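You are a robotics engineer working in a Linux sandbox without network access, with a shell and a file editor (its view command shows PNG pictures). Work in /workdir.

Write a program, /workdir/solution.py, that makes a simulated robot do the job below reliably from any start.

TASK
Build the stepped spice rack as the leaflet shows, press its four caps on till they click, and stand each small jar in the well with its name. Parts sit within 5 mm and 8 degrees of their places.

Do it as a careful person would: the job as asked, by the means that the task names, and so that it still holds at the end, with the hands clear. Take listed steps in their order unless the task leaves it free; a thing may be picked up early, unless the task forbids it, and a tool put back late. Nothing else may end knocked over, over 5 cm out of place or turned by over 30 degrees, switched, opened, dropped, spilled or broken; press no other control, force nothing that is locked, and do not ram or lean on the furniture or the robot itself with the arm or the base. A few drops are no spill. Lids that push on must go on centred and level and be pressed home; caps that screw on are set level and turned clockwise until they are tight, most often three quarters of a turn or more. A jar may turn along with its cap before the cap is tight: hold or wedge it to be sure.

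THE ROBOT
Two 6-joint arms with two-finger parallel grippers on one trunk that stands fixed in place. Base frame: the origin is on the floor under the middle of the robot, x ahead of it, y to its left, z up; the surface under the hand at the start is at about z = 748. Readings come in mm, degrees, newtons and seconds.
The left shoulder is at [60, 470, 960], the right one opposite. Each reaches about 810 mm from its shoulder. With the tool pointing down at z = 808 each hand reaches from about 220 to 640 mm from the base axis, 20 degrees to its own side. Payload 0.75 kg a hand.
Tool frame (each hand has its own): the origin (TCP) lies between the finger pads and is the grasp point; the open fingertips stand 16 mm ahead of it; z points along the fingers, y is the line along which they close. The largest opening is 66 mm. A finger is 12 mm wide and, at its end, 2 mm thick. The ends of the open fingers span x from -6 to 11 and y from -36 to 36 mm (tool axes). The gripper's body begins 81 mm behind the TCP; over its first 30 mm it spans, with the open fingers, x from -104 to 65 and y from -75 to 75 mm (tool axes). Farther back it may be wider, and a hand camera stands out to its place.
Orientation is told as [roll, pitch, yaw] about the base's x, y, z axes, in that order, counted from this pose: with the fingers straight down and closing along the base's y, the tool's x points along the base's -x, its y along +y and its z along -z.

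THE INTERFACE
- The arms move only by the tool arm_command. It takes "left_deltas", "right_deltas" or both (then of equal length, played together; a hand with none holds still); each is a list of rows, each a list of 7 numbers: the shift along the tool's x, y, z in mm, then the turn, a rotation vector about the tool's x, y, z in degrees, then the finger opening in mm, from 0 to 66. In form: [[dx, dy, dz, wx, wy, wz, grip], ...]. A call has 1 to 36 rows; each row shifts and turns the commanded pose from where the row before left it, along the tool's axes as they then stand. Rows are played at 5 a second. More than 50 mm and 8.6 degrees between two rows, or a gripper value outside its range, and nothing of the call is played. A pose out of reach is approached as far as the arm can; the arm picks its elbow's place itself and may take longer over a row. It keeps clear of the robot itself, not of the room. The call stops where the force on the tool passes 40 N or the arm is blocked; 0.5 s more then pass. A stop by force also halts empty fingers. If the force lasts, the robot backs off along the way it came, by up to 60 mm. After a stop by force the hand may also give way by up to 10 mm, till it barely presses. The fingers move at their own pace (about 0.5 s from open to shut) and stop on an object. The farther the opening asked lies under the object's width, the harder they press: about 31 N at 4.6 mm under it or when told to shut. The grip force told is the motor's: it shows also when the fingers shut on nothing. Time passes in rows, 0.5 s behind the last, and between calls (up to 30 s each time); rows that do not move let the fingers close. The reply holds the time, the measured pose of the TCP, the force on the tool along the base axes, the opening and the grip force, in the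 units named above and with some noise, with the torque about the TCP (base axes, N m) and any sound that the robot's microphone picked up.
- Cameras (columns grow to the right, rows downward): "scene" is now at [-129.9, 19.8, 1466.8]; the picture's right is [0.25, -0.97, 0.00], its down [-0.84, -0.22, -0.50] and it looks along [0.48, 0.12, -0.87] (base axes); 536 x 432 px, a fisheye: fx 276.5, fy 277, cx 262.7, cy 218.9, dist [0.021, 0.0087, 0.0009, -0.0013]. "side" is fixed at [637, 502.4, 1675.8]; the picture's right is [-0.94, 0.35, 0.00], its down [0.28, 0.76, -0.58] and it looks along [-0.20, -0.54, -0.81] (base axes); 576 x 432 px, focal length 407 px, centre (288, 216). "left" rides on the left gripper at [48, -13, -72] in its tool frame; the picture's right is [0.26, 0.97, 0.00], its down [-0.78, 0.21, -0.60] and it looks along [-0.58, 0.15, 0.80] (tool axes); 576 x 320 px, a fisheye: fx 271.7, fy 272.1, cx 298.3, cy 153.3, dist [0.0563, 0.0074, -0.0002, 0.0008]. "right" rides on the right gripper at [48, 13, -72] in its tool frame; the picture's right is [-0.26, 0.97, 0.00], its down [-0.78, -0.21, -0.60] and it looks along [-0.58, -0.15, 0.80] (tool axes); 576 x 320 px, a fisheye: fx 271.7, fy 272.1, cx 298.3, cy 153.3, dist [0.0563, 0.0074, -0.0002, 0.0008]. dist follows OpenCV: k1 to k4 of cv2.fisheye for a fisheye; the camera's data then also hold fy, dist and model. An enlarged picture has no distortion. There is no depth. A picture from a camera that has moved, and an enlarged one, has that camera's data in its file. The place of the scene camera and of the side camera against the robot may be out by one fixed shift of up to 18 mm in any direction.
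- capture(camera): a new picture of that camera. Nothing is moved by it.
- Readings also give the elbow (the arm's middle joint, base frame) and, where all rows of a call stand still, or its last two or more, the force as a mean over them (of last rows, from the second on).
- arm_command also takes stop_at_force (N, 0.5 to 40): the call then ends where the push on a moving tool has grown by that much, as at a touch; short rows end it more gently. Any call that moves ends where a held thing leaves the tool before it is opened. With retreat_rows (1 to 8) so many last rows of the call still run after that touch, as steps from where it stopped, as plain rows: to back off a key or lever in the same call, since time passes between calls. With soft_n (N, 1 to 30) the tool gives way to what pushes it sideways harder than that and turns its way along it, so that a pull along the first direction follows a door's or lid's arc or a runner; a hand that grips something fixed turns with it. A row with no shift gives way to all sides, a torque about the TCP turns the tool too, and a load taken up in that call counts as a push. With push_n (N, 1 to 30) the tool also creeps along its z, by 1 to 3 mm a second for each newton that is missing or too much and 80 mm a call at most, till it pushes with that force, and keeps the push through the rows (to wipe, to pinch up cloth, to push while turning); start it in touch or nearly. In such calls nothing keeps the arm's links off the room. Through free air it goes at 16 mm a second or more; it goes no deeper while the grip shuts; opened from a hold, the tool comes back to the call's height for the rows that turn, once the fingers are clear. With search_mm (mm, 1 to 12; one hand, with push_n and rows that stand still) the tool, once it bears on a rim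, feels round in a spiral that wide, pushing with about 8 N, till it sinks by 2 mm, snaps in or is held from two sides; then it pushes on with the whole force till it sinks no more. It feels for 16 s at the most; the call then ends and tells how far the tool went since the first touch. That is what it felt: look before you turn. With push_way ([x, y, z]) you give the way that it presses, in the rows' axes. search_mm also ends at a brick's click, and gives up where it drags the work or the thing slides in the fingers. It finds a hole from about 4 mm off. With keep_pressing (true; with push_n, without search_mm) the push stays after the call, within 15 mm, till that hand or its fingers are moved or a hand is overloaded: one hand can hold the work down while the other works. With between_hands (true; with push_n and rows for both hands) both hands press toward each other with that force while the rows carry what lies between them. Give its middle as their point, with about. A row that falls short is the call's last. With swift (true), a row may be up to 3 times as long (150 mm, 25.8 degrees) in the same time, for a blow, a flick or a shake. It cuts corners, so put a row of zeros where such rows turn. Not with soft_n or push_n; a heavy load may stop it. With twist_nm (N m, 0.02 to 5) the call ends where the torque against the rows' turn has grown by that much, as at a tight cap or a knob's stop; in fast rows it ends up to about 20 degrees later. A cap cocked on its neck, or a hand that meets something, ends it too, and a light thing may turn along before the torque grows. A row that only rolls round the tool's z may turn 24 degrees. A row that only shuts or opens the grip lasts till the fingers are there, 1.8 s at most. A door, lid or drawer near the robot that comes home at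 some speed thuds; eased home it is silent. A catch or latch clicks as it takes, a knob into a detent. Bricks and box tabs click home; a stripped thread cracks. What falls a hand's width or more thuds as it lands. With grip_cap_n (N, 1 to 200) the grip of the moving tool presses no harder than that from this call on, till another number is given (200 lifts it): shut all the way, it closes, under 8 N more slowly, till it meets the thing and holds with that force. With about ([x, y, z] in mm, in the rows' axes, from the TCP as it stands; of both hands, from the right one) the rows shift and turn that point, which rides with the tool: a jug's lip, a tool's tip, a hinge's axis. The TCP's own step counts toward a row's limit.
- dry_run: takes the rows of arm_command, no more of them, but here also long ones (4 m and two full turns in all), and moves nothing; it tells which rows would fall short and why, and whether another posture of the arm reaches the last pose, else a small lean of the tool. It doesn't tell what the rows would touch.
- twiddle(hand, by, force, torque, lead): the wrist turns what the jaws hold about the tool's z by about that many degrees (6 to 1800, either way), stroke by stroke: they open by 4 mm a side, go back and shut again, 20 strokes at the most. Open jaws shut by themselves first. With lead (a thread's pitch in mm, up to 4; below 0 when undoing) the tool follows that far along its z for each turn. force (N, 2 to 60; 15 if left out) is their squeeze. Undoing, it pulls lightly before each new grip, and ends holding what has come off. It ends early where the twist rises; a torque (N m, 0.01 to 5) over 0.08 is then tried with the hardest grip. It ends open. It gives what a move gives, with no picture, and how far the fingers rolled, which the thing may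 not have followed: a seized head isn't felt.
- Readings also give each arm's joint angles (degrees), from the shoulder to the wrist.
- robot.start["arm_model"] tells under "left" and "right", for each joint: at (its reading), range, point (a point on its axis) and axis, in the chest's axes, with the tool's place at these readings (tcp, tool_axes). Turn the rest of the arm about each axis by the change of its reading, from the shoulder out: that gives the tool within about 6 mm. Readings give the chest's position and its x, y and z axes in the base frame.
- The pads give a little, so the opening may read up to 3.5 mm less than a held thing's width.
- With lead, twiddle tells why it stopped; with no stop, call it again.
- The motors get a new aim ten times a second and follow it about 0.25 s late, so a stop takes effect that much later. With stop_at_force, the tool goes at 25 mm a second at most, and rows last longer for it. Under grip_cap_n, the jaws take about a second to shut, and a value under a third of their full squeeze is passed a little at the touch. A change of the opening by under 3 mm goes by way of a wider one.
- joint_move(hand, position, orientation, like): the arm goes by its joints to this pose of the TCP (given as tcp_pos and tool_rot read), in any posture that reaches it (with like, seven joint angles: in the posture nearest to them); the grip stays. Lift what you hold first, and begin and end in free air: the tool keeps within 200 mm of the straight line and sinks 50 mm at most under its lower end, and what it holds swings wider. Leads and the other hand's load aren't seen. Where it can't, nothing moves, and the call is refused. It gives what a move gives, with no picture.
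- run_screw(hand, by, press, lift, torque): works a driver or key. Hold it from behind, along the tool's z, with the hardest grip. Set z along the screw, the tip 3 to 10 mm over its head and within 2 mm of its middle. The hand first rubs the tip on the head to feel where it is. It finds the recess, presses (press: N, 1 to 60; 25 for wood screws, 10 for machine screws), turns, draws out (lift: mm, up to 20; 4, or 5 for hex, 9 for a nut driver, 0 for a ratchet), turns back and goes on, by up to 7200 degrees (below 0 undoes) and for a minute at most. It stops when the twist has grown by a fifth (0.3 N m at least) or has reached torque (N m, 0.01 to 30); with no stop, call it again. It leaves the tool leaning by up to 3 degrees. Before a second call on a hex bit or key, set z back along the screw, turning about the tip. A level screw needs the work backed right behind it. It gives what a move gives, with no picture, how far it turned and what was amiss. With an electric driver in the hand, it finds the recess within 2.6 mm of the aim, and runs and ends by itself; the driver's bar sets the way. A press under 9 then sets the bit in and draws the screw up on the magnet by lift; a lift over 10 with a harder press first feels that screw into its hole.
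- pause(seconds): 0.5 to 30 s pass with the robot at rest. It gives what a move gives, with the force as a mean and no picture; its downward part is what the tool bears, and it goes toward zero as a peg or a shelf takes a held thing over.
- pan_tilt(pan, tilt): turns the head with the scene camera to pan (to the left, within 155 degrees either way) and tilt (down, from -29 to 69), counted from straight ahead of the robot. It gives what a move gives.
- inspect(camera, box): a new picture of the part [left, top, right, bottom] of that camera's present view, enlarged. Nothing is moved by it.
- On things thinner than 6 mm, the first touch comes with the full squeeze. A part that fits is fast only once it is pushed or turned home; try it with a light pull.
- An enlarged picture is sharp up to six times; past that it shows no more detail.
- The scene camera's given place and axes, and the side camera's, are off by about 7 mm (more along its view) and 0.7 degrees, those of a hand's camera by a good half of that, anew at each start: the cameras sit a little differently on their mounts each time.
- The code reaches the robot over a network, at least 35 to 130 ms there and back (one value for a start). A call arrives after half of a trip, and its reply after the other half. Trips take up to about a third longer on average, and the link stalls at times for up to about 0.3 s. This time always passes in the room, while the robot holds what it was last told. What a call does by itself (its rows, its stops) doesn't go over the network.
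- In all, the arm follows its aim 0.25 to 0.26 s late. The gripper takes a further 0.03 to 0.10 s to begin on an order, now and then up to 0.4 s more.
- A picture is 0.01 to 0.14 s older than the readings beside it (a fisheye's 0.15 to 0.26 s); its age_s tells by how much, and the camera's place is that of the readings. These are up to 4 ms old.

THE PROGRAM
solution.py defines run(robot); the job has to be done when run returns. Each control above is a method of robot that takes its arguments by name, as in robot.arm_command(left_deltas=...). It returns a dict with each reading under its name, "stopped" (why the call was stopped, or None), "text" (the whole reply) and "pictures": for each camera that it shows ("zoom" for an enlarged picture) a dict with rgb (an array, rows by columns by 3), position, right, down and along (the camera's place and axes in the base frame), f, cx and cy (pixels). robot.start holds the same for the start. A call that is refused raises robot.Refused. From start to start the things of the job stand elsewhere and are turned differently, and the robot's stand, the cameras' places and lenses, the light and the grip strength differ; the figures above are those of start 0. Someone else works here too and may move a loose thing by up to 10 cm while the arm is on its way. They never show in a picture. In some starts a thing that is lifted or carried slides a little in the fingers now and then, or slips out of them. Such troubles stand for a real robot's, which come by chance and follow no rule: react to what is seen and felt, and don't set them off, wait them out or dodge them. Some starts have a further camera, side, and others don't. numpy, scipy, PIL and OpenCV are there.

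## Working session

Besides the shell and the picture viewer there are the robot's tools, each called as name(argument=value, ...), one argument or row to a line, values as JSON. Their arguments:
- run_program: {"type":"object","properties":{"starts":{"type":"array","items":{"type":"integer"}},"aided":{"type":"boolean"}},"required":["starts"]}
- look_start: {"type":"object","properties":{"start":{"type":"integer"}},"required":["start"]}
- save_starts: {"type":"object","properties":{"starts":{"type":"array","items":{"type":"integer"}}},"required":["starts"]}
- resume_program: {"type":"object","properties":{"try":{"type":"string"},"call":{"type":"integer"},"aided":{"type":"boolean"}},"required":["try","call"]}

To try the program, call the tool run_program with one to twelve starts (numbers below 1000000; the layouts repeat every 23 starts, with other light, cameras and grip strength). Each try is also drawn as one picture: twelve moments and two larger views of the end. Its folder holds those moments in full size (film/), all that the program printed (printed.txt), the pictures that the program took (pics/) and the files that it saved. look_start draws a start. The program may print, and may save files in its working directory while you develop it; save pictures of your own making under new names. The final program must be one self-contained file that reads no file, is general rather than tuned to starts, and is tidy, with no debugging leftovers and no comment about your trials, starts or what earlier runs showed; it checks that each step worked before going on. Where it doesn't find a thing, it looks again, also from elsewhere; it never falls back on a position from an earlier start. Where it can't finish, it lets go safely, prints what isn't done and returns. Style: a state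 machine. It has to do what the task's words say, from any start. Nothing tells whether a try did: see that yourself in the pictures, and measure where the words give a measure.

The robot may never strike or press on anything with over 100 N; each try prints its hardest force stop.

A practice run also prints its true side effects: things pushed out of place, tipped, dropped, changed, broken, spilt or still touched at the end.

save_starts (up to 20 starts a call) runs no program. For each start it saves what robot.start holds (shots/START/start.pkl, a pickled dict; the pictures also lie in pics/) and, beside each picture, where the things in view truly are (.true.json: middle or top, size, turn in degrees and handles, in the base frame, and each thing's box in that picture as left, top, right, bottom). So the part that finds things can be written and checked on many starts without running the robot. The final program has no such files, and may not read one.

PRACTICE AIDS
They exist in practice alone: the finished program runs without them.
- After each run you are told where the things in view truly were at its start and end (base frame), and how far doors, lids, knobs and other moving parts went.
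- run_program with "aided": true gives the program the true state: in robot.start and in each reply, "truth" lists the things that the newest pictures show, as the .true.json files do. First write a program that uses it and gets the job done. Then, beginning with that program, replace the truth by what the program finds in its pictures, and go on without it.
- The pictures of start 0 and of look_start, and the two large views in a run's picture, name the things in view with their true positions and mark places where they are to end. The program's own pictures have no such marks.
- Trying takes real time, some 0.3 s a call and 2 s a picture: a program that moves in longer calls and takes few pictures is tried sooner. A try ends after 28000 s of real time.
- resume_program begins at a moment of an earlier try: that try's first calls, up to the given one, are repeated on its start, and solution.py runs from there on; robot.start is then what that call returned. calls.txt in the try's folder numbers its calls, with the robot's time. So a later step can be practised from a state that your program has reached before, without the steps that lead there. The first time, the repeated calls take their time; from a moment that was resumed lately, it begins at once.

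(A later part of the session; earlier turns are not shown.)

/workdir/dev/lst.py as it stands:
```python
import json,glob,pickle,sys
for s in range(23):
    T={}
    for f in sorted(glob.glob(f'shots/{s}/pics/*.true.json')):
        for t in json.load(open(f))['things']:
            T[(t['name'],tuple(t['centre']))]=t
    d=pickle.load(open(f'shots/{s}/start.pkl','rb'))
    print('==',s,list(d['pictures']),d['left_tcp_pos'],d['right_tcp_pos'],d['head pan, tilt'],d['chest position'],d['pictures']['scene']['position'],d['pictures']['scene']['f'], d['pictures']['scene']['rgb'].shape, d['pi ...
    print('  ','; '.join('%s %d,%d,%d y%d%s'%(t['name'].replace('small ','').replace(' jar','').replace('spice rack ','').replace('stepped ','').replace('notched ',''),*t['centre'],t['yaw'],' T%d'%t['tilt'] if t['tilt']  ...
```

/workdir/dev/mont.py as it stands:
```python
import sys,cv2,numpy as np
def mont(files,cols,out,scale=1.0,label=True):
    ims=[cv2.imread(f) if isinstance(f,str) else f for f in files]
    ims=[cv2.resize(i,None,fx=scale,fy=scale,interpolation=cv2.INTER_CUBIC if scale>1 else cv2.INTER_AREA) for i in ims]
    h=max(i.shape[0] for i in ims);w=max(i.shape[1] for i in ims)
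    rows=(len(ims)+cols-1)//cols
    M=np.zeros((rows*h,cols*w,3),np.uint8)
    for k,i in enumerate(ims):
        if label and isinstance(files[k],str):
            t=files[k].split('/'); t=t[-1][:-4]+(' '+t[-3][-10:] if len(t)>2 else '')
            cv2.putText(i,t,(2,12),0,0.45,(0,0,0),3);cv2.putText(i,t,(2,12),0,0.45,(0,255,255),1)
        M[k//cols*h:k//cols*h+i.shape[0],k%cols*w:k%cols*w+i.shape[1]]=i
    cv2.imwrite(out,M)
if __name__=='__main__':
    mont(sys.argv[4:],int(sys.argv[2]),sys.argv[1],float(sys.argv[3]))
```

View /workdir/v/a.png

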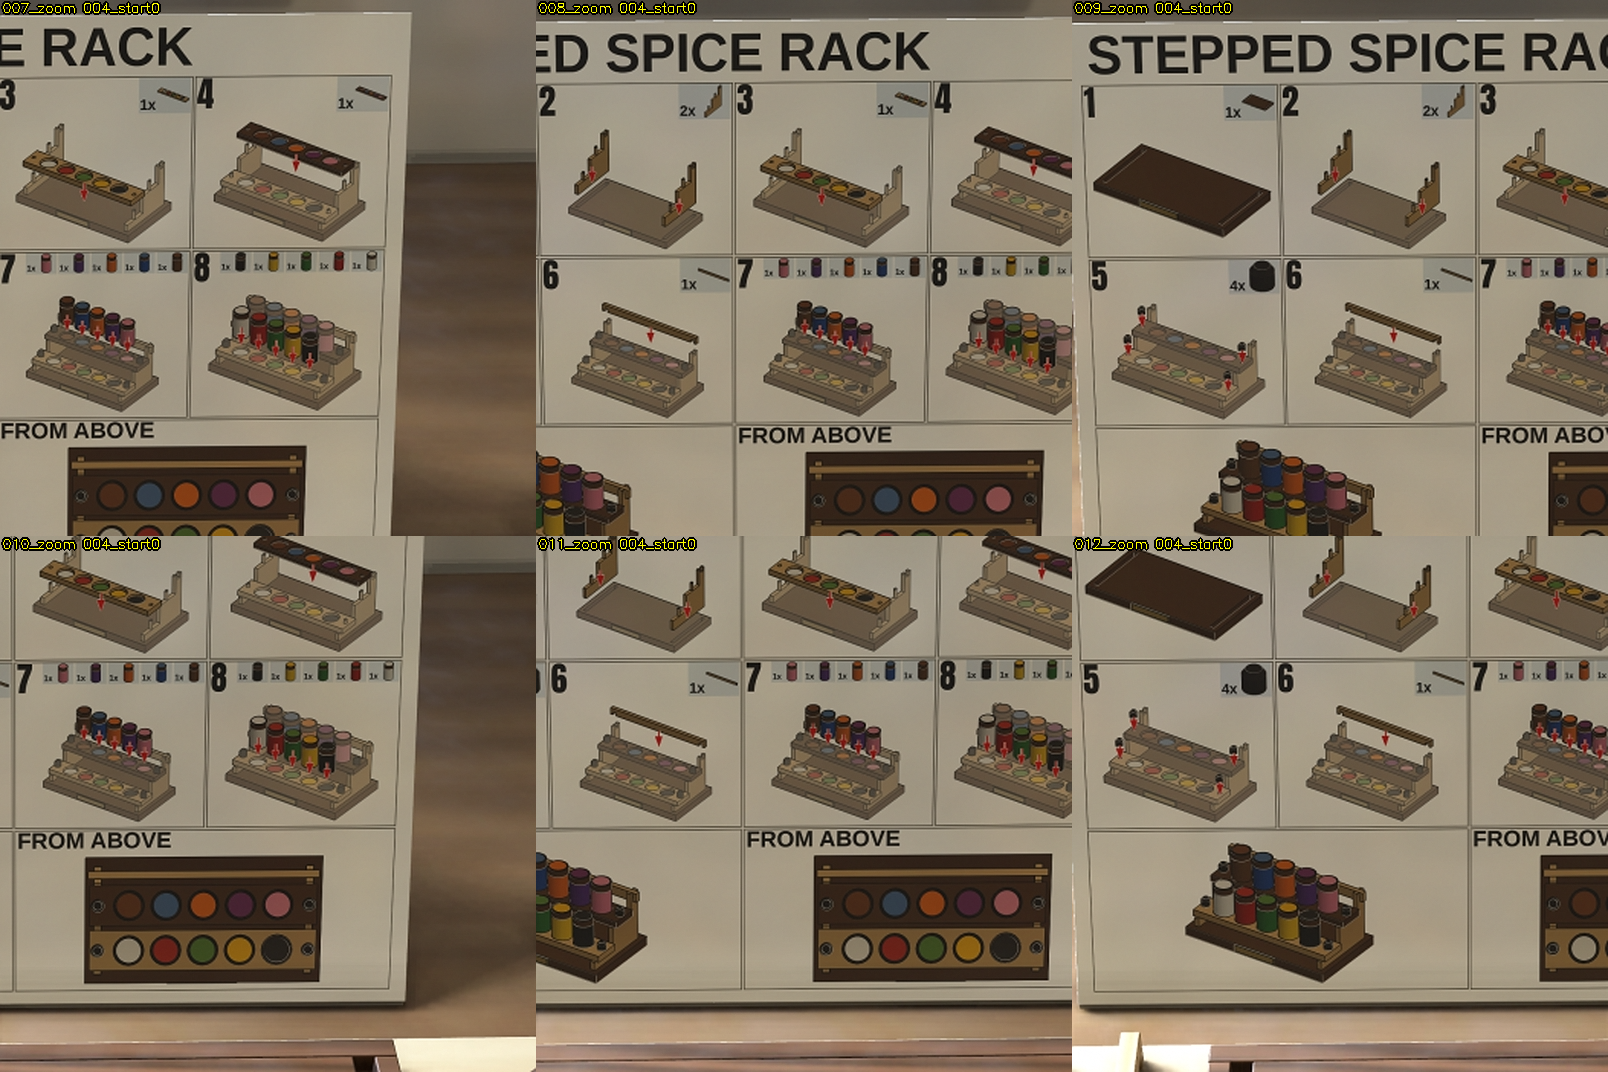

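View /workdir/v/b.png

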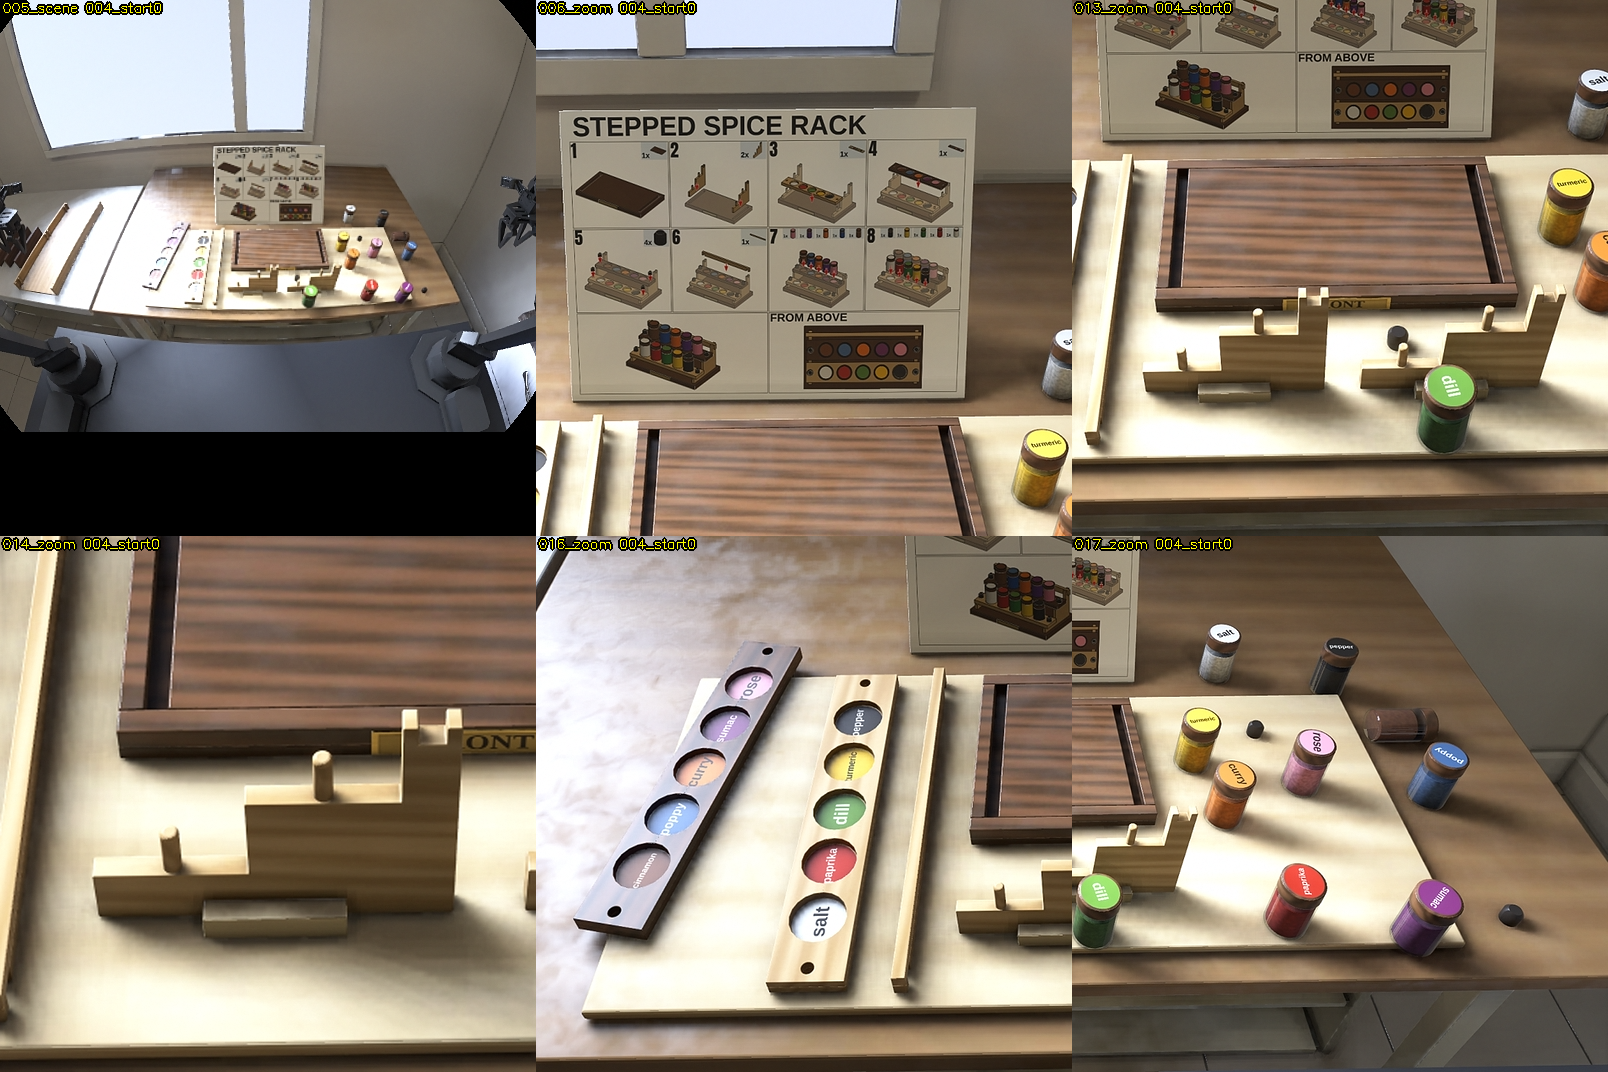

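```bash
cd /workdir
cat > solution.py <<'E'
import numpy as np, os, time, sys
def run(robot):
    print(os.getcwd(), os.path.exists('/workdir/dev/lst.py'), os.cpu_count(), [m for m in dir(robot) if not m.startswith('_')])
    def show(tag,r,h='left'):
        print(tag,'%.1f'%(time.time()-t0),r['time_s'],r[h+'_tcp_pos'],r[h+'_tool_rot'],r[h+'_wrist_force'],r[h+'_width'],r['stopped'],list(r['pictures']))
    t0=time.time()
    r=robot.joint_move(hand='left',position=[450,300,950],orientation=[0,0,0]); show('jm',r)
    r=robot.arm_command(left_deltas=[[0,0,0,0,0,0,66]]); show('zero',r); print(r['text']); print(r.keys())
    for k in range(3):
        r=robot.arm_command(left_deltas=[[0,0,0,0,0,0,66]]*3); show('zero',r)
    for ax in range(3):
        for d in [1,1,1,1,1,-1,-1,-1,-1,-1,10,-10]:
            row=[0]*6+[66]; row[ax]=d
            r=robot.arm_command(left_deltas=[row]); show('ax%d %d'%(ax,d),r)
    r=robot.pause(seconds=3); show('pause',r)
    r=robot.dry_run(left_deltas=[[-300,0,0,0,0,0,66]]); print(r['text'], r.keys())
E
```

```text
(no output)
```

run_program(
  starts=[0],
)

```text
start 0: the program ran to its end; ended at 39 s after 43 calls; force stops 0; side effects: none; picture: runs/005_start0/film.png
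truly, at the start (base frame, mm): spice rack plinth middle [550.0, -60.0, 770.0], turned -90.0 degrees; stepped side middle [385.0, 30.0, 822.0], turned 180.0 degrees; stepped side middle [385.0, -150.0, 822.0], turned 180.0 degrees; small salt jar middle [710.0, -348.0, 783.0], turned -72.0 degrees; small paprika jar middle [345.0, -324.0, 795.0], turned -6.0 degrees; small dill jar middle [337.0, -137.0, 795.0], turned -169.0 degrees; small turmeric jar middle [550.0, -280.0, 795.0], turned -81.0 degrees; small pepper jar middle [681.0, -483.0, 783.0], turned -95.0 degrees; light jar shelf middle [490.0, 210.0, 767.0], turned 0.0 degrees; small cinnamon jar middle [598.0, -538.0, 768.0], turned -180.0 degrees; small poppy jar middle [505.0, -534.0, 783.0], turned 42.0 degrees; small curry jar middle [472.0, -296.0, 795.0], turned -166.0 degrees; small sumac jar middle [326.0, -439.0, 795.0], turned 131.0 degrees; small rose jar middle [515.0, -393.0, 795.0], turned 163.0 degrees; dark jar shelf middle [537.0, 336.0, 767.0], turned -11.0 degrees; notched rail middle [490.0, 143.0, 770.0], turned 0.0 degrees
truly, at the end (base frame, mm): spice rack plinth middle [550.0, -60.0, 770.0], turned -90.0 degrees; stepped side middle [385.0, 30.0, 822.0], turned 180.0 degrees; stepped side middle [385.0, -150.0, 822.0], turned 180.0 degrees; small salt jar middle [710.0, -348.0, 783.0], turned -72.0 degrees; small paprika jar middle [345.0, -324.0, 795.0], turned -6.0 degrees; small dill jar middle [337.0, -137.0, 795.0], turned -169.0 degrees; small turmeric jar middle [550.0, -280.0, 795.0], turned -81.0 degrees; small pepper jar middle [681.0, -483.0, 783.0], turned -95.0 degrees; light jar shelf middle [490.0, 210.0, 767.0], turned 0.0 degrees; small cinnamon jar middle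 [598.0, -538.0, 768.0], turned -180.0 degrees; small poppy jar middle [505.0, -534.0, 783.0], turned 42.0 degrees; small curry jar middle [472.0, -296.0, 795.0], turned -166.0 degrees; small sumac jar middle [326.0, -439.0, 795.0], turned 131.0 degrees; small rose jar middle [515.0, -393.0, 795.0], turned 163.0 degrees; dark jar shelf middle [537.0, 336.0, 767.0], turned -11.0 degrees; notched rail middle [490.0, 143.0, 770.0], turned 0.0 degrees
0.2] [12.2, -6.1, -0.2] 66.1 None []
ax0 -10 19.1 16.0 [445.6, 301.2, 943.6] [0.4, 0.8, 0.0] [-9.6, 4.3, -3.0] 66.1 None []
ax1 1 20.6 16.8 [445.7, 301.2, 943.8] [0.5, 0.9, -0.1] [-9.2, 4.5, -1.9] 66.1 None []
ax1 1 21.5 17.6 [446.2, 302.2, 943.9] [0.4, 0.9, -0.1] [-7.3, 2.8, -0.4] 66.1 None []
ax1 1 22.4 18.4 [446.6, 303.5, 943.8] [0.4, 0.9, -0.1] [-6.9, 2.7, -1.0] 66.1 None []
ax1 1 23.3 19.1 [447.3, 304.5, 943.9] [0.4, 0.9, -0.1] [-0.7, 0.0, 1.2] 66.1 None []
ax1 1 24.2 19.9 [447.7, 305.5, 943.8] [0.4, 0.9, -0.1] [-1.8, 0.6, 0.9] 66.1 None []
ax1 -1 25.0 20.8 [447.7, 305.5, 943.7] [0.4, 0.9, -0.1] [-3.2, 1.1, -0.1] 66.1 None []
ax1 -1 25.8 21.5 [447.7, 305.5, 943.7] [0.4, 0.9, -0.1] [-5.4, 2.5, -0.7] 66.1 None []
ax1 -1 27.5 22.3 [447.7, 305.3, 943.8] [0.4, 0.9, -0.1] [-1.0, 1.9, 1.0] 66.1 None []
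ax1 -1 28.3 23.1 [447.3, 304.2, 943.8] [0.4, 0.9, -0.1] [-4.4, 1.4, -0.1] 66.1 None []
ax1 -1 29.0 23.9 [446.9, 303.1, 943.8] [0.4, 0.9, -0.1] [-4.1, 2.5, -0.1] 66.1 None []
ax1 10 29.8 24.7 [448.1, 310.0, 941.9] [0.5, 1.2, 0.0] [6.9, -2.0, 1.4] 66.1 None []
ax1 -10 30.8 25.5 [445.1, 303.3, 941.6] [0.6, 1.2, -0.2] [-7.5, 3.4, -3.1] 66.1 None []
ax2 1 31.7 26.3 [446.0, 303.1, 943.0] [0.5, 1.1, -0.2] [-9.5, 3.7, -1.8] 66.1 None []
ax2 1 32.3 27.1 [446.2, 303.0, 943.1] [0.5, 1.0, -0.2] [-5.7, 2.6, 1.1] 66.1 None []
ax2 1 33.9 27.9 [446.6, 302.7, 941.5] [0.5, 1.1, -0.1] [-6.4, 3.6, 0.4] 66.1 None []
ax2 1 34.8 28.7 [447.4, 302.3, 941.5] [0.4, 0.9, -0.1] [-4.8, 2.0, 2.2] 66.1 None []
ax2 1 35.7 29.5 [447.6, 302.2, 941.4] [0.4, 0.9, -0.1] [-4.0, 1.8, 1.4] 66.1 None []
ax2 -1 36.4 30.3 [447.7, 302.2, 941.3] [0.4, 0.9, -0.1] [-2.9, 2.1, 1.9] 66.1 None []
ax2 -1 37.2 31.1 [447.7, 302.2, 941.3] [0.4, 0.9, -0.1] [-5.3, 3.5, 1.4] 66.1 None []
ax2 -1 37.9 31.9 [447.7, 302.2, 941.0] [0.4, 0.9, -0.1] [-9.5, 5.0, -1.3] 66.1 None []
ax2 -1 38.5 32.7 [447.6, 302.2, 941.3] [0.4, 1.0, -0.1] [-8.7, 4.0, -2.3] 66.1 None []
ax2 -1 40.1 33.5 [447.4, 302.3, 941.6] [0.5, 1.1, -0.1] [-5.9, 2.4, -1.4] 66.1 None []
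ax2 10 40.9 34.3 [449.6, 301.4, 938.7] [0.2, 0.4, -0.1] [1.4, -0.1, 5.0] 66.1 None []
ax2 -10 41.8 35.1 [445.9, 302.7, 939.3] [0.7, 1.5, -0.1] [-4.7, 2.7, -3.4] 66.1 None []
pause 44.9 38.6 [446.5, 302.7, 940.2] [0.6, 1.4, -0.1] [-3.9, 1.7, -2.8] 66.1 None []
left hand would fall short: row 1 (row 1: the arm is stretched; short by 140.0 mm and 0.0 degrees; no clear posture reaches the last pose from here) dict_keys(['stopped', 'text', 'left hand would fall short', 'pictures'])
```

```bash
cd /workdir; d=$(ls -d runs/* | tail -1); echo $d; cat $d/printed.txt
```

```text
runs/005_start0
/workdir/runs/005_start0 True 2 ['Refused', 'start']
jm 2.0 1.8 [449.4, 300.9, 936.9] [0.8, 1.5, 0.1] [12.6, -5.4, -0.6] 66.1 None []
zero 2.9 2.6 [449.2, 300.9, 936.9] [0.8, 1.5, 0.1] [11.9, -5.3, -0.4] 66.1 None []
time_s: 2.6
left_tcp_pos: [449.2, 300.9, 936.9]
left_tool_rot: [0.8, 1.5, 0.1]
left_wrist_force: [11.9, -5.3, -0.4]
left_mean force: [12.34, -5.55, -0.37]
left_wrist_torque: [0.15, 0.17, 0.02]
left_width: 66.1
left_finger_force: 0.2
left_joint angles: [23.5, 17.1, 0.0, 90.9, -0.1, 73.8, 23.6]
left_elbow: [192.4, 413.3, 1230.5]
right_tcp_pos: [434.3, -366.5, 1029.0]
right_tool_rot: [-0.3, 0.9, 0.1]
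right_wrist_force: [-1.2, 0.2, -1.6]
right_mean force: [-1.78, -0.49, -1.25]
right_wrist_torque: [0.09, -0.18, -0.01]
right_width: 65.8
right_finger_force: 0.1
right_joint angles: [15.5, 6.4, 0.0, 87.9, -0.1, 86.6, 15.3]
right_elbow: [149.1, -442.1, 1253.6]
left joints allow a turn about the tool's z of: [190.0, -150.0]
chest position: [0.2, -0.0, 960.0]
chest axes: [[1.0, 0.0, 0.0], [0.0, 1.0, 0.0], [0.0, 0.0, 1.0]]
head pan, tilt: [14.5, 60.1]
dict_keys(['stopped', 'text', 'time_s', 'left_tcp_pos', 'left_tool_rot', 'left_wrist_force', 'left_mean force', 'left_wrist_torque', 'left_width', 'left_finger_force', 'left_joint angles', 'left_elbow', 'right_tcp_pos', 'right_tool_rot', 'right_wrist_force', 'right_mean force', 'right_wrist_torque', 'right_width', 'right_finger_force', 'right_joint angles', 'right_elbow', "left joints allow a turn about the tool's z of", 'chest position', 'chest axes', 'head pan, tilt', 'pictures'])
zero 4.1 3.8 [449.1, 301.0, 937.0] [0.8, 1.5, 0.1] [11.3, -5.0, 0.1] 66.1 None []
zero 5.4 5.0 [449.0, 301.0, 937.1] [0.7, 1.5, 0.1] [11.8, -4.0, 0.3] 66.1 None []
zero 7.6 6.2 [448.9, 301.0, 937.2] [0.7, 1.5, 0.1] [11.0, -5.1, -0.9] 66.1 None []
ax0 1 8.5 7.0 [447.9, 301.3, 937.5] [0.7, 1.5, 0.1] [12.9, -5.0, -0.1] 66.1 None []
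ax0 1 9.3 7.8 [447.2, 301.9, 936.7] [0.7, 1.5, 0.1] [11.5, -5.1, 0.6] 66.1 None []
ax0 1 10.2 8.6 [446.5, 301.9, 937.0] [0.7, 1.5, 0.1] [12.4, -5.3, -0.6] 66.1 None []
ax0 1 11.0 9.4 [445.9, 302.1, 937.1] [0.7, 1.5, 0.1] [12.9, -5.6, -0.7] 66.1 None []
ax0 1 11.9 10.2 [444.3, 301.9, 937.6] [0.7, 1.6, -0.1] [12.4, -5.6, 0.5] 66.1 None []
ax0 -1 13.3 11.0 [444.1, 301.9, 937.7] [0.7, 1.6, -0.1] [12.2, -4.6, 0.3] 66.1 None []
ax0 -1 14.1 11.8 [444.2, 301.8, 937.7] [0.7, 1.5, -0.1] [9.6, -4.2, 0.2] 66.1 None []
ax0 -1 14.9 12.6 [444.2, 301.9, 937.8] [0.7, 1.5, -0.1] [3.2, -2.5, -2.6] 66.1 None []
ax0 -1 15.9 13.4 [444.3, 301.8, 937.9] [0.7, 1.5, -0.1] [-3.4, 1.5, -3.5] 66.1 None []
ax0 -1 16.8 14.2 [445.7, 300.8, 939.4] [0.6, 1.2, -0.1] [-6.3, 1.2, -3.6] 66.1 None []
ax0 10 17.7 15.0 [439.5, 301.2, 937.2] [0.7, 1.5, -0.2] [12.2, -6.1, -0.2] 66.1 None []
ax0 -10 19.1 16.0 [445.6, 301.2, 943.6] [0.4, 0.8, 0.0] [-9.6, 4.3, -3.0] 66.1 None []
ax1 1 20.6 16.8 [445.7, 301.2, 943.8] [0.5, 0.9, -0.1] [-9.2, 4.5, -1.9] 66.1 None []
ax1 1 21.5 17.6 [446.2, 302.2, 943.9] [0.4, 0.9, -0.1] [-7.3, 2.8, -0.4] 66.1 None []
ax1 1 22.4 18.4 [446.6, 303.5, 943.8] [0.4, 0.9, -0.1] [-6.9, 2.7, -1.0] 66.1 None []
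ax1 1 23.3 19.1 [447.3, 304.5, 943.9] [0.4, 0.9, -0.1] [-0.7, 0.0, 1.2] 66.1 None []
ax1 1 24.2 19.9 [447.7, 305.5, 943.8] [0.4, 0.9, -0.1] [-1.8, 0.6, 0.9] 66.1 None []
ax1 -1 25.0 20.8 [447.7, 305.5, 943.7] [0.4, 0.9, -0.1] [-3.2, 1.1, -0.1] 66.1 None []
ax1 -1 25.8 21.5 [447.7, 305.5, 943.7] [0.4, 0.9, -0.1] [-5.4, 2.5, -0.7] 66.1 None []
ax1 -1 27.5 22.3 [447.7, 305.3, 943.8] [0.4, 0.9, -0.1] [-1.0, 1.9, 1.0] 66.1 None []
ax1 -1 28.3 23.1 [447.3, 304.2, 943.8] [0.4, 0.9, -0.1] [-4.4, 1.4, -0.1] 66.1 None []
ax1 -1 29.0 23.9 [446.9, 303.1, 943.8] [0.4, 0.9, -0.1] [-4.1, 2.5, -0.1] 66.1 None []
ax1 10 29.8 24.7 [448.1, 310.0, 941.9] [0.5, 1.2, 0.0] [6.9, -2.0, 1.4] 66.1 None []
ax1 -10 30.8 25.5 [445.1, 303.3, 941.6] [0.6, 1.2, -0.2] [-7.5, 3.4, -3.1] 66.1 None []
ax2 1 31.7 26.3 [446.0, 303.1, 943.0] [0.5, 1.1, -0.2] [-9.5, 3.7, -1.8] 66.1 None []
ax2 1 32.3 27.1 [446.2, 303.0, 943.1] [0.5, 1.0, -0.2] [-5.7, 2.6, 1.1] 66.1 None []
ax2 1 33.9 27.9 [446.6, 302.7, 941.5] [0.5, 1.1, -0.1] [-6.4, 3.6, 0.4] 66.1 None []
ax2 1 34.8 28.7 [447.4, 302.3, 941.5] [0.4, 0.9, -0.1] [-4.8, 2.0, 2.2] 66.1 None []
ax2 1 35.7 29.5 [447.6, 302.2, 941.4] [0.4, 0.9, -0.1] [-4.0, 1.8, 1.4] 66.1 None []
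ax2 -1 36.4 30.3 [447.7, 302.2, 941.3] [0.4, 0.9, -0.1] [-2.9, 2.1, 1.9] 66.1 None []
ax2 -1 37.2 31.1 [447.7, 302.2, 941.3] [0.4, 0.9, -0.1] [-5.3, 3.5, 1.4] 66.1 None []
ax2 -1 37.9 31.9 [447.7, 302.2, 941.0] [0.4, 0.9, -0.1] [-9.5, 5.0, -1.3] 66.1 None []
ax2 -1 38.5 32.7 [447.6, 302.2, 941.3] [0.4, 1.0, -0.1] [-8.7, 4.0, -2.3] 66.1 None []
ax2 -1 40.1 33.5 [447.4, 302.3, 941.6] [0.5, 1.1, -0.1] [-5.9, 2.4, -1.4] 66.1 None []
ax2 10 40.9 34.3 [449.6, 301.4, 938.7] [0.2, 0.4, -0.1] [1.4, -0.1, 5.0] 66.1 None []
ax2 -10 41.8 35.1 [445.9, 302.7, 939.3] [0.7, 1.5, -0.1] [-4.7, 2.7, -3.4] 66.1 None []
pause 44.9 38.6 [446.5, 302.7, 940.2] [0.6, 1.4, -0.1] [-3.9, 1.7, -2.8] 66.1 None []
left hand would fall short: row 1 (row 1: the arm is stretched; short by 140.0 mm and 0.0 degrees; no clear posture reaches the last pose from here) dict_keys(['stopped', 'text', 'left hand would fall short', 'pictures'])
```

```bash
cd /workdir; mkdir -p dev/parts
cat > dev/parts/p10_geometry.py <<'E'
import math

import cv2
import numpy as np
from scipy.spatial.transform import Rotation

# ----------------------------------------------------------------------------------------------
# Rigid poses (4 x 4 matrices, millimetres)
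# ----------------------------------------------------------------------------------------------

UP = np.array([0.0, 0.0, 1.0])
FINGERS_DOWN = np.diag([-1.0, 1.0, -1.0])


def unit(v):
    v = np.asarray(v, float)
    return v / np.maximum(np.linalg.norm(v, axis=-1, keepdims=True), 1e-12)


def length(v):
    return float(np.linalg.norm(v))


def wrap(degrees):
    return (degrees + 180.0) % 360.0 - 180.0


def rotation(vector):
    """Rotation matrix of a rotation vector in degrees."""
    return cv2.Rodrigues(np.radians(np.asarray(vector, float)))[0]


def rotation_vector(matrix):
    return np.degrees(Rotation.from_matrix(matrix).as_rotvec())


def pose(position=(0, 0, 0), axes=None):
    result = np.eye(4)
    result[:3, 3] = position
    if axes is not None:
        result[:3, :3] = axes
    return result


def flat_pose(x, y, z, yaw):
    return pose((x, y, z), rotation((0, 0, yaw)))


def inverse(frame):
    return pose(-frame[:3, :3].T @ frame[:3, 3], frame[:3, :3].T)


def place(frame, points):
    return np.asarray(points, float) @ frame[:3, :3].T + frame[:3, 3]


def shifted(frame, offset):
    return pose(frame[:3, 3] + offset, frame[:3, :3])


def nudged(frame, twist, centre=None):
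    """The frame shifted by twist[:3] and turned by twist[3:] about a centre, in world axes."""
    centre = frame[:3, 3] if centre is None else centre
    turn = rotation(twist[3:])
    return pose(centre + twist[:3] + turn @ (frame[:3, 3] - centre), turn @ frame[:3, :3])


def twist_between(start, end):
    """The twist for which nudged(start, twist) is end."""
    return np.r_[end[:3, 3] - start[:3, 3], rotation_vector(end[:3, :3] @ start[:3, :3].T)]


def yaw_of(frame):
    return math.degrees(math.atan2(frame[1, 0], frame[0, 0]))


def lean_of(frame):
    """Degrees between the frame's z axis and the vertical."""
    return math.degrees(math.acos(np.clip(frame[2, 2], -1.0, 1.0)))


def tool_axes(heading, tilt=0.0):
    """Fingers down, then tilted forward toward the heading; the hand camera trails behind."""
    return rotation((0, 0, heading)) @ rotation((0, -tilt, 0)) @ FINGERS_DOWN


E
cat > dev/parts/p20_kinematics.py <<'E'
# ----------------------------------------------------------------------------------------------
# Arm kinematics
# ----------------------------------------------------------------------------------------------

HANDS = ("left", "right")
UPPER_ARM = np.array([60.0, 0.0, 300.0])
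FOREARM = 300.0
WRIST_TO_TCP = 200.0
JOINT_LOW = np.array([-170.0, -100.0, 6.0, -170.0, -100.0, -170.0])
JOINT_HIGH = np.array([170.0, 68.0, 174.0, 170.0, 122.0, 170.0])


def about_y(degrees):
    c, s = math.cos(math.radians(degrees)), math.sin(math.radians(degrees))
    return np.array([[c, 0.0, s], [0.0, 1.0, 0.0], [-s, 0.0, c]])


def about_z(degrees):
    c, s = math.cos(math.radians(degrees)), math.sin(math.radians(degrees))
    return np.array([[c, -s, 0.0], [s, c, 0.0], [0.0, 0.0, 1.0]])


class Linkage:
    """One arm: waist, shoulder, elbow, forearm roll, wrist pitch and tool roll, in degrees."""

    def __init__(self, shoulder, mirrored):
        self.shoulder = np.asarray(shoulder, float)
        self.sign = -1.0 if mirrored else 1.0

    def chain(self, q):
        """Tool pose, a point on each joint's axis, and each axis."""
        s = self.sign
        waist = about_z(s * q[0])
        upper = waist @ about_y(q[1])
        fore = upper @ about_y(q[2])
        rolled = fore @ about_z(s * q[3])
        hand = rolled @ about_y(q[4])
        elbow = self.shoulder + upper @ UPPER_ARM
        wrist = elbow + FOREARM * fore[:, 2]
        tool = pose(wrist + WRIST_TO_TCP * hand[:, 2], hand @ about_z(s * q[5]))
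        points = np.array([self.shoulder, self.shoulder, elbow, wrist, wrist, wrist])
        axes = np.array([s * UP, waist[:, 1], waist[:, 1], s * fore[:, 2], rolled[:, 1],
                         s * hand[:, 2]])
        return tool, points, axes

    def forward(self, q):
        return self.chain(q)[0]

    def jacobian(self, q):
        """Tool twist (mm, degrees) for one degree of each joint."""
        tool, points, axes = self.chain(q)
        return np.vstack([np.radians(np.cross(axes, tool[:3, 3] - points)).T, axes.T])

    def stretch(self, tool):
        """Distance from the shoulder to the wrist."""
        return length(tool[:3, 3] - WRIST_TO_TCP * tool[:3, 2] - self.shoulder)

    def solve(self, tool):
        """Joint angles of the elbow-up posture, or None if the pose is out of reach."""
        reach = tool[:3, 3] - WRIST_TO_TCP * tool[:3, 2] - self.shoulder
        span, upper = length(reach), length(UPPER_ARM)
        if not 60.0 < span < upper + FOREARM:
            return None
        crook = math.degrees(math.atan2(UPPER_ARM[0], UPPER_ARM[2]))
        azimuth = math.degrees(math.atan2(reach[1], reach[0]))
        slope = math.degrees(math.atan2(math.hypot(reach[0], reach[1]), reach[2]))
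        bend = math.degrees(math.acos((span**2 - upper**2 - FOREARM**2) / (2 * upper * FOREARM)))
        rise = math.degrees(math.acos((span**2 + upper**2 - FOREARM**2) / (2 * span * upper)))
        shoulder, elbow = slope - rise - crook, bend + crook
        wrist = (about_z(azimuth) @ about_y(shoulder + elbow)).T @ tool[:3, :3]
        pitch = math.degrees(math.acos(np.clip(wrist[2, 2], -1.0, 1.0)))
        twist = math.degrees(math.atan2(wrist[1, 2], wrist[0, 2]))
        roll = math.degrees(math.atan2(wrist[2, 1], -wrist[2, 0]))
        s = self.sign
        return np.array([s * azimuth, shoulder, elbow, s * twist, pitch, s * roll])


E
cat > dev/lib.py <<'E'
"""dev: all parts in one namespace"""
import glob as _g, os as _o
for _f in sorted(_g.glob('/workdir/dev/parts/p*.py')):
    exec(compile(open(_f).read(), _f, 'exec'), globals())
E
cat > dev/t1.py <<'E'
import sys,pickle; sys.path.insert(0,'/workdir/dev')
from lib import *
for s in range(0,23,4):
    d=pickle.load(open(f'/workdir/shots/{s}/start.pkl','rb'))
    for h in HANDS:
        m=d['arm_model'][h]; L=Linkage(np.array(m['point'][1])+[0,0,960],h=='left')
        q=np.delete(m['at'],2)
        T=L.forward(q)
        R=Rotation.from_euler('xyz',d[h+'_tool_rot'],degrees=True).as_matrix()@FINGERS_DOWN
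        Tr=pose(d[h+'_tcp_pos'],R)
        p=d['pictures'][h]
        C=pose(p['position'],np.array([p['right'],p['down'],p['along']]).T)
        print(h,m['point'][1],twist_between(T,Tr).round(2),(L.solve(Tr)-q).round(2), (inverse(Tr)@C)[:3,2:].T.round(3).tolist())
E
python3 dev/t1.py
cat > solution.py <<'E'
import sys,pickle,time; sys.path.insert(0,'/workdir/dev')
from lib import *
def run(robot):
    t0=time.time()
    r=robot.joint_move(hand='left',position=[150,720,1100],orientation=[0,0,60])
    r=robot.joint_move(hand='right',position=[150,-720,1100],orientation=[0,0,-60])
    r=robot.pan_tilt(pan=0,tilt=48)
    r=robot.capture(camera='scene')
    p=r['pictures']['scene']; out=[r]
    def proj(X):
        d=np.array(X)-p['position']; x,y,z=d@p['right'],d@p['down'],d@p['along']
        rr=np.hypot(x,y); th=np.arctan2(rr,z)
        return p['cx']+p['f']*th*x/rr,p['cy']+p['f']*th*y/rr
    for X,w in [([480,370,780],72),([480,0,780],75),([480,-370,780],72)]:
        u,v=proj(X)
        r=robot.inspect(camera='scene',box=[int(u-w),int(v-w*.8),int(u+w),int(v+w*.8)]); out.append(r)
    pickle.dump(out,open('out.pkl','wb'))
    print(t0,time.time())
E
```

```text
left [60.0, 470.0, 0.0] [ 0.09  0.25  0.67 -0.01 -0.04  0.03] [-0.01 -0.04 -0.06 -0.04  0.07  0.02] [[-0.577, 0.151, 0.803], [48.431, -12.129, -71.563]]
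right [60.0, -470.0, 0.0] [-0.5  -0.01  0.17  0.01 -0.   -0.03] [ 0.01 -0.1   0.1   0.01 -0.    0.04] [[-0.577, -0.155, 0.802], [47.732, 12.698, -73.227]]
left [60.0, 470.0, 0.0] [ 0.04  0.49  0.33  0.03 -0.09  0.02] [-0.   -0.09  0.07 -0.09 -0.01  0.01] [[-0.576, 0.153, 0.803], [48.305, -12.068, -71.574]]
right [60.0, -470.0, 0.0] [-0.15 -0.21  0.24 -0.05 -0.04 -0.03] [ 0.03 -0.05  0.03 -0.06  0.03  0.05] [[-0.576, -0.152, 0.803], [47.399, 13.017, -73.697]]
left [60.0, 470.0, 0.0] [-0.05  0.29  0.5  -0.03 -0.06  0.06] [-0.01 -0.11  0.07 -0.02 -0.02  0.05] [[-0.576, 0.154, 0.803], [48.579, -12.394, -71.536]]
right [60.0, -470.0, 0.0] [-0.4  -0.34  0.26  0.05 -0.09 -0.05] [ 0.01 -0.17  0.17 -0.02 -0.1   0.06] [[-0.576, -0.153, 0.803], [47.519, 13.425, -73.226]]
left [60.0, 470.0, 0.0] [-0.23  0.22  0.43 -0.04 -0.09  0.12] [ 0.03 -0.14  0.13 -0.05 -0.08  0.14] [[-0.575, 0.154, 0.803], [48.901, -12.911, -71.539]]
right [60.0, -470.0, 0.0] [-0.23 -0.15  0.2   0.01 -0.01 -0.03] [ 0.01 -0.07  0.06  0.   -0.    0.04] [[-0.576, -0.152, 0.803], [48.725, 13.582, -73.456]]
left [60.0, 470.0, 0.0] [-0.13  0.46  0.44  0.03 -0.08  0.07] [ 0.02 -0.11  0.1  -0.08  0.    0.08] [[-0.576, 0.151, 0.804], [48.48, -12.341, -71.782]]
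right [60.0, -470.0, 0.0] [-0.36 -0.18  0.35  0.02 -0.06 -0.02] [ 0.02 -0.12  0.09 -0.02 -0.03  0.04] [[-0.575, -0.155, 0.803], [47.748, 12.998, -73.162]]
left [60.0, 470.0, 0.0] [-0.32  0.11  0.57  0.02 -0.03  0.02] [ 0.04 -0.06 -0.   -0.04  0.06  0.05] [[-0.577, 0.153, 0.803], [47.48, -12.522, -71.612]]
right [60.0, -470.0, 0.0] [-0.31 -0.06  0.32 -0.04 -0.04 -0.04] [ 0.04 -0.09  0.04 -0.05  0.02  0.09] [[-0.577, -0.151, 0.803], [48.053, 12.054, -73.204]]
```

run_program(
  starts=[12,11,14,2],
  aided=true,
)

```text
start 12: the program ran to its end; ended at 8 s after 7 calls; force stops 0; side effects: none; picture: runs/006_start12/film.png
truly, at the start (base frame, mm): spice rack plinth middle [618.0, 96.0, 770.0], turned 96.0 degrees; stepped side middle [435.0, 180.0, 822.0], turned -180.0 degrees; stepped side middle [435.0, 0.0, 822.0], turned -180.0 degrees; small salt jar middle [360.0, -379.0, 783.0], turned 97.0 degrees; small paprika jar middle [421.0, -378.0, 783.0], turned 14.0 degrees; small dill jar middle [399.0, -224.0, 795.0], turned 131.0 degrees; small turmeric jar middle [486.0, -303.0, 795.0], turned -82.0 degrees; small pepper jar middle [474.0, -195.0, 795.0], turned 28.0 degrees; light jar shelf middle [540.0, 360.0, 767.0], turned 0.0 degrees; small cinnamon jar middle [695.0, -370.0, 783.0], turned 81.0 degrees; small poppy jar middle [602.0, -271.0, 795.0], turned -18.0 degrees; small curry jar middle [686.0, -306.0, 795.0], turned -78.0 degrees; small sumac jar middle [581.0, -372.0, 783.0], turned 119.0 degrees; small rose jar middle [387.0, -310.0, 795.0], turned -29.0 degrees; dark jar shelf middle [540.0, 450.0, 767.0], turned 0.0 degrees; notched rail middle [540.0, 293.0, 770.0], turned 0.0 degrees
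truly, at the end (base frame, mm): spice rack plinth middle [618.0, 96.0, 770.0], turned 96.0 degrees; stepped side middle [435.0, 180.0, 822.0], turned -180.0 degrees; stepped side middle [435.0, 0.0, 822.0], turned -180.0 degrees; small salt jar middle [360.0, -379.0, 783.0], turned 97.0 degrees; small paprika jar middle [421.0, -378.0, 783.0], turned 14.0 degrees; small dill jar middle [399.0, -224.0, 795.0], turned 131.0 degrees; small turmeric jar middle [486.0, -303.0, 795.0], turned -82.0 degrees; small pepper jar middle [474.0, -195.0, 795.0], turned 28.0 degrees; light jar shelf middle [540.0, 360.0, 767.0], turned 0.0 degrees; small cinnamon jar middle [695.0, -370.0, 783.0], turned 81.0 degrees; small poppy jar middle [602.0, -271.0, 795.0], turned -18.0 degrees; small curry jar middle [686.0, -306.0, 795.0], turned -78.0 degrees; small sumac jar middle [581.0, -372.0, 783.0], turned 119.0 degrees; small rose jar middle [387.0, -310.0, 795.0], turned -29.0 degrees; dark jar shelf middle [540.0, 450.0, 767.0], turned 0.0 degrees; notched rail middle [540.0, 293.0, 770.0], turned 0.0 degrees
1797875529.9834576 1797875544.0231912

start 11: the program ran to its end; ended at 8 s after 7 calls; force stops 0; side effects: none; picture: runs/006_start11/film.png
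truly, at the start (base frame, mm): spice rack plinth middle [544.0, 90.0, 770.0], turned -90.0 degrees; stepped side middle [380.0, 180.0, 822.0], turned 180.0 degrees; stepped side middle [379.0, 1.0, 822.0], turned 180.0 degrees; small salt jar middle [362.0, -247.0, 795.0], turned 109.0 degrees; small paprika jar middle [377.0, -389.0, 783.0], turned -8.0 degrees; small dill jar middle [345.0, -146.0, 795.0], turned -155.0 degrees; small turmeric jar middle [696.0, -167.0, 783.0], turned -135.0 degrees; small pepper jar middle [620.0, -150.0, 795.0], turned 50.0 degrees; light jar shelf middle [450.0, 377.0, 767.0], turned -170.0 degrees; small cinnamon jar middle [408.0, -172.0, 795.0], turned 173.0 degrees; small poppy jar middle [494.0, -388.0, 783.0], turned 4.0 degrees; small curry jar middle [511.0, -289.0, 795.0], turned 163.0 degrees; small sumac jar middle [675.0, -315.0, 783.0], turned 45.0 degrees; small rose jar middle [595.0, -306.0, 795.0], turned -8.0 degrees; dark jar shelf middle [447.0, 536.0, 763.0], turned -177.0 degrees; notched rail middle [486.0, 293.0, 770.0], turned 0.0 degrees
truly, at the end (base frame, mm): spice rack plinth middle [544.0, 90.0, 770.0], turned -90.0 degrees; stepped side middle [380.0, 180.0, 822.0], turned 180.0 degrees; stepped side middle [379.0, 1.0, 822.0], turned 180.0 degrees; small salt jar middle [362.0, -247.0, 795.0], turned 109.0 degrees; small paprika jar middle [377.0, -389.0, 783.0], turned -8.0 degrees; small dill jar middle [345.0, -146.0, 795.0], turned -155.0 degrees; small turmeric jar middle [696.0, -167.0, 783.0], turned -135.0 degrees; small pepper jar middle [620.0, -150.0, 795.0], turned 50.0 degrees; light jar shelf middle [450.0, 377.0, 767.0], turned -170.0 degrees; small cinnamon jar middle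 [408.0, -172.0, 795.0], turned 173.0 degrees; small poppy jar middle [494.0, -388.0, 783.0], turned 4.0 degrees; small curry jar middle [511.0, -289.0, 795.0], turned 163.0 degrees; small sumac jar middle [675.0, -315.0, 783.0], turned 45.0 degrees; small rose jar middle [595.0, -306.0, 795.0], turned -8.0 degrees; dark jar shelf middle [447.0, 536.0, 763.0], turned -177.0 degrees; notched rail middle [486.0, 293.0, 770.0], turned 0.0 degrees
1797875529.587406 1797875543.0202734

start 14: the program ran to its end; ended at 8 s after 7 calls; force stops 0; side effects: none; picture: runs/006_start14/film.png
truly, at the start (base frame, mm): spice rack plinth middle [591.0, 95.0, 770.0], turned -90.0 degrees; stepped side middle [425.0, 184.0, 822.0], turned -180.0 degrees; stepped side middle [427.0, 4.0, 822.0], turned -180.0 degrees; small salt jar middle [727.0, -295.0, 783.0], turned 106.0 degrees; small paprika jar middle [402.0, -320.0, 795.0], turned -135.0 degrees; small dill jar middle [499.0, -382.0, 783.0], turned -5.0 degrees; small turmeric jar middle [544.0, -112.0, 795.0], turned 131.0 degrees; small pepper jar middle [541.0, -192.0, 795.0], turned 100.0 degrees; light jar shelf middle [529.0, 364.0, 767.0], turned 0.0 degrees; small cinnamon jar middle [635.0, -123.0, 795.0], turned 117.0 degrees; small poppy jar middle [584.0, -269.0, 795.0], turned 139.0 degrees; small curry jar middle [511.0, -272.0, 795.0], turned -52.0 degrees; small sumac jar middle [586.0, -392.0, 783.0], turned 128.0 degrees; small rose jar middle [761.0, -189.0, 783.0], turned 91.0 degrees; dark jar shelf middle [606.0, 518.0, 767.0], turned 155.0 degrees; notched rail middle [530.0, 297.0, 770.0], turned 0.0 degrees
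truly, at the end (base frame, mm): spice rack plinth middle [591.0, 95.0, 770.0], turned -90.0 degrees; stepped side middle [425.0, 184.0, 822.0], turned -180.0 degrees; stepped side middle [427.0, 4.0, 822.0], turned -180.0 degrees; small salt jar middle [727.0, -295.0, 783.0], turned 106.0 degrees; small paprika jar middle [402.0, -320.0, 795.0], turned -135.0 degrees; small dill jar middle [499.0, -382.0, 783.0], turned -5.0 degrees; small turmeric jar middle [544.0, -112.0, 795.0], turned 131.0 degrees; small pepper jar middle [541.0, -192.0, 795.0], turned 100.0 degrees; light jar shelf middle [529.0, 364.0, 767.0], turned 0.0 degrees; small cinnamon jar middle [635.0, -123.0, 795.0], turned 117.0 degrees; small poppy jar middle [584.0, -269.0, 795.0], turned 139.0 degrees; small curry jar middle [511.0, -272.0, 795.0], turned -52.0 degrees; small sumac jar middle [586.0, -392.0, 783.0], turned 128.0 degrees; small rose jar middle [761.0, -189.0, 783.0], turned 91.0 degrees; dark jar shelf middle [606.0, 518.0, 767.0], turned 155.0 degrees; notched rail middle [530.0, 297.0, 770.0], turned 0.0 degrees
1797875529.5184112 1797875543.5919108

start 2: the program ran to its end; ended at 7 s after 7 calls; force stops 0; side effects: none; picture: runs/006_start2/film.png
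truly, at the start (base frame, mm): spice rack plinth middle [550.0, 40.0, 770.0], turned -90.0 degrees; stepped side middle [385.0, 130.0, 822.0], turned -180.0 degrees; stepped side middle [385.0, -50.0, 822.0], turned -180.0 degrees; small salt jar middle [425.0, -61.0, 795.0], turned -4.0 degrees; small paprika jar middle [550.0, -367.0, 795.0], turned 48.0 degrees; small dill jar middle [352.0, -386.0, 795.0], turned -44.0 degrees; small turmeric jar middle [328.0, -57.0, 795.0], turned 80.0 degrees; small pepper jar middle [621.0, -253.0, 795.0], turned -135.0 degrees; light jar shelf middle [490.0, 310.0, 767.0], turned 0.0 degrees; small cinnamon jar middle [701.0, -255.0, 783.0], turned -94.0 degrees; small poppy jar middle [715.0, -337.0, 783.0], turned 120.0 degrees; small curry jar middle [425.0, -302.0, 795.0], turned -86.0 degrees; small sumac jar middle [638.0, -180.0, 795.0], turned 139.0 degrees; small rose jar middle [509.0, -450.0, 783.0], turned 159.0 degrees; dark jar shelf middle [527.0, 481.0, 765.0], turned 6.0 degrees; notched rail middle [490.0, 243.0, 770.0], turned 0.0 degrees
truly, at the end (base frame, mm): spice rack plinth middle [550.0, 40.0, 770.0], turned -90.0 degrees; stepped side middle [385.0, 130.0, 822.0], turned -180.0 degrees; stepped side middle [385.0, -50.0, 822.0], turned -180.0 degrees; small salt jar middle [425.0, -61.0, 795.0], turned -4.0 degrees; small paprika jar middle [550.0, -367.0, 795.0], turned 48.0 degrees; small dill jar middle [352.0, -386.0, 795.0], turned -44.0 degrees; small turmeric jar middle [328.0, -57.0, 795.0], turned 80.0 degrees; small pepper jar middle [621.0, -253.0, 795.0], turned -135.0 degrees; light jar shelf middle [490.0, 310.0, 767.0], turned 0.0 degrees; small cinnamon jar middle [701.0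, -255.0, 783.0], turned -94.0 degrees; small poppy jar middle [715.0, -337.0, 783.0], turned 120.0 degrees; small curry jar middle [425.0, -302.0, 795.0], turned -86.0 degrees; small sumac jar middle [638.0, -180.0, 795.0], turned 139.0 degrees; small rose jar middle [509.0, -450.0, 783.0], turned 159.0 degrees; dark jar shelf middle [527.0, 481.0, 765.0], turned 6.0 degrees; notched rail middle [490.0, 243.0, 770.0], turned 0.0 degrees
1797875527.8604996 1797875540.904298
```

```bash
cd /workdir; python3 dev/mont.py v/a.png 3 1 runs/006_start{12,11,14}/pics/*zoom.png; cat runs/006_start12/pics/*zoom.json
```

```text
{"position": [-110.7, -0.1, 1485.3], "right": [-0.0005, -1.0, 0.0], "down": [-0.7439, 0.0004, -0.6683], "along": [0.6683, -0.0004, -0.7439], "f": 845.2, "cx": 642.3, "cy": 236.2, "age_s": 0.226}{"position": [-110.7, -0.1, 1485.3], "right": [-0.0006, -1.0, 0.0], "down": [-0.7439, 0.0004, -0.6683], "along": [0.6683, -0.0004, -0.7439], "f": 946.4, "cx": 270.4, "cy": 234.4, "age_s": 0.216}{"position": [-110.7, -0.1, 1485.3], "right": [-0.0006, -1.0, 0.0], "down": [-0.7439, 0.0004, -0.6683], "along": [0.6683, -0.0004, -0.7439], "f": 848.8, "cx": -102.9, "cy": 236.1, "age_s": 0.23}
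```

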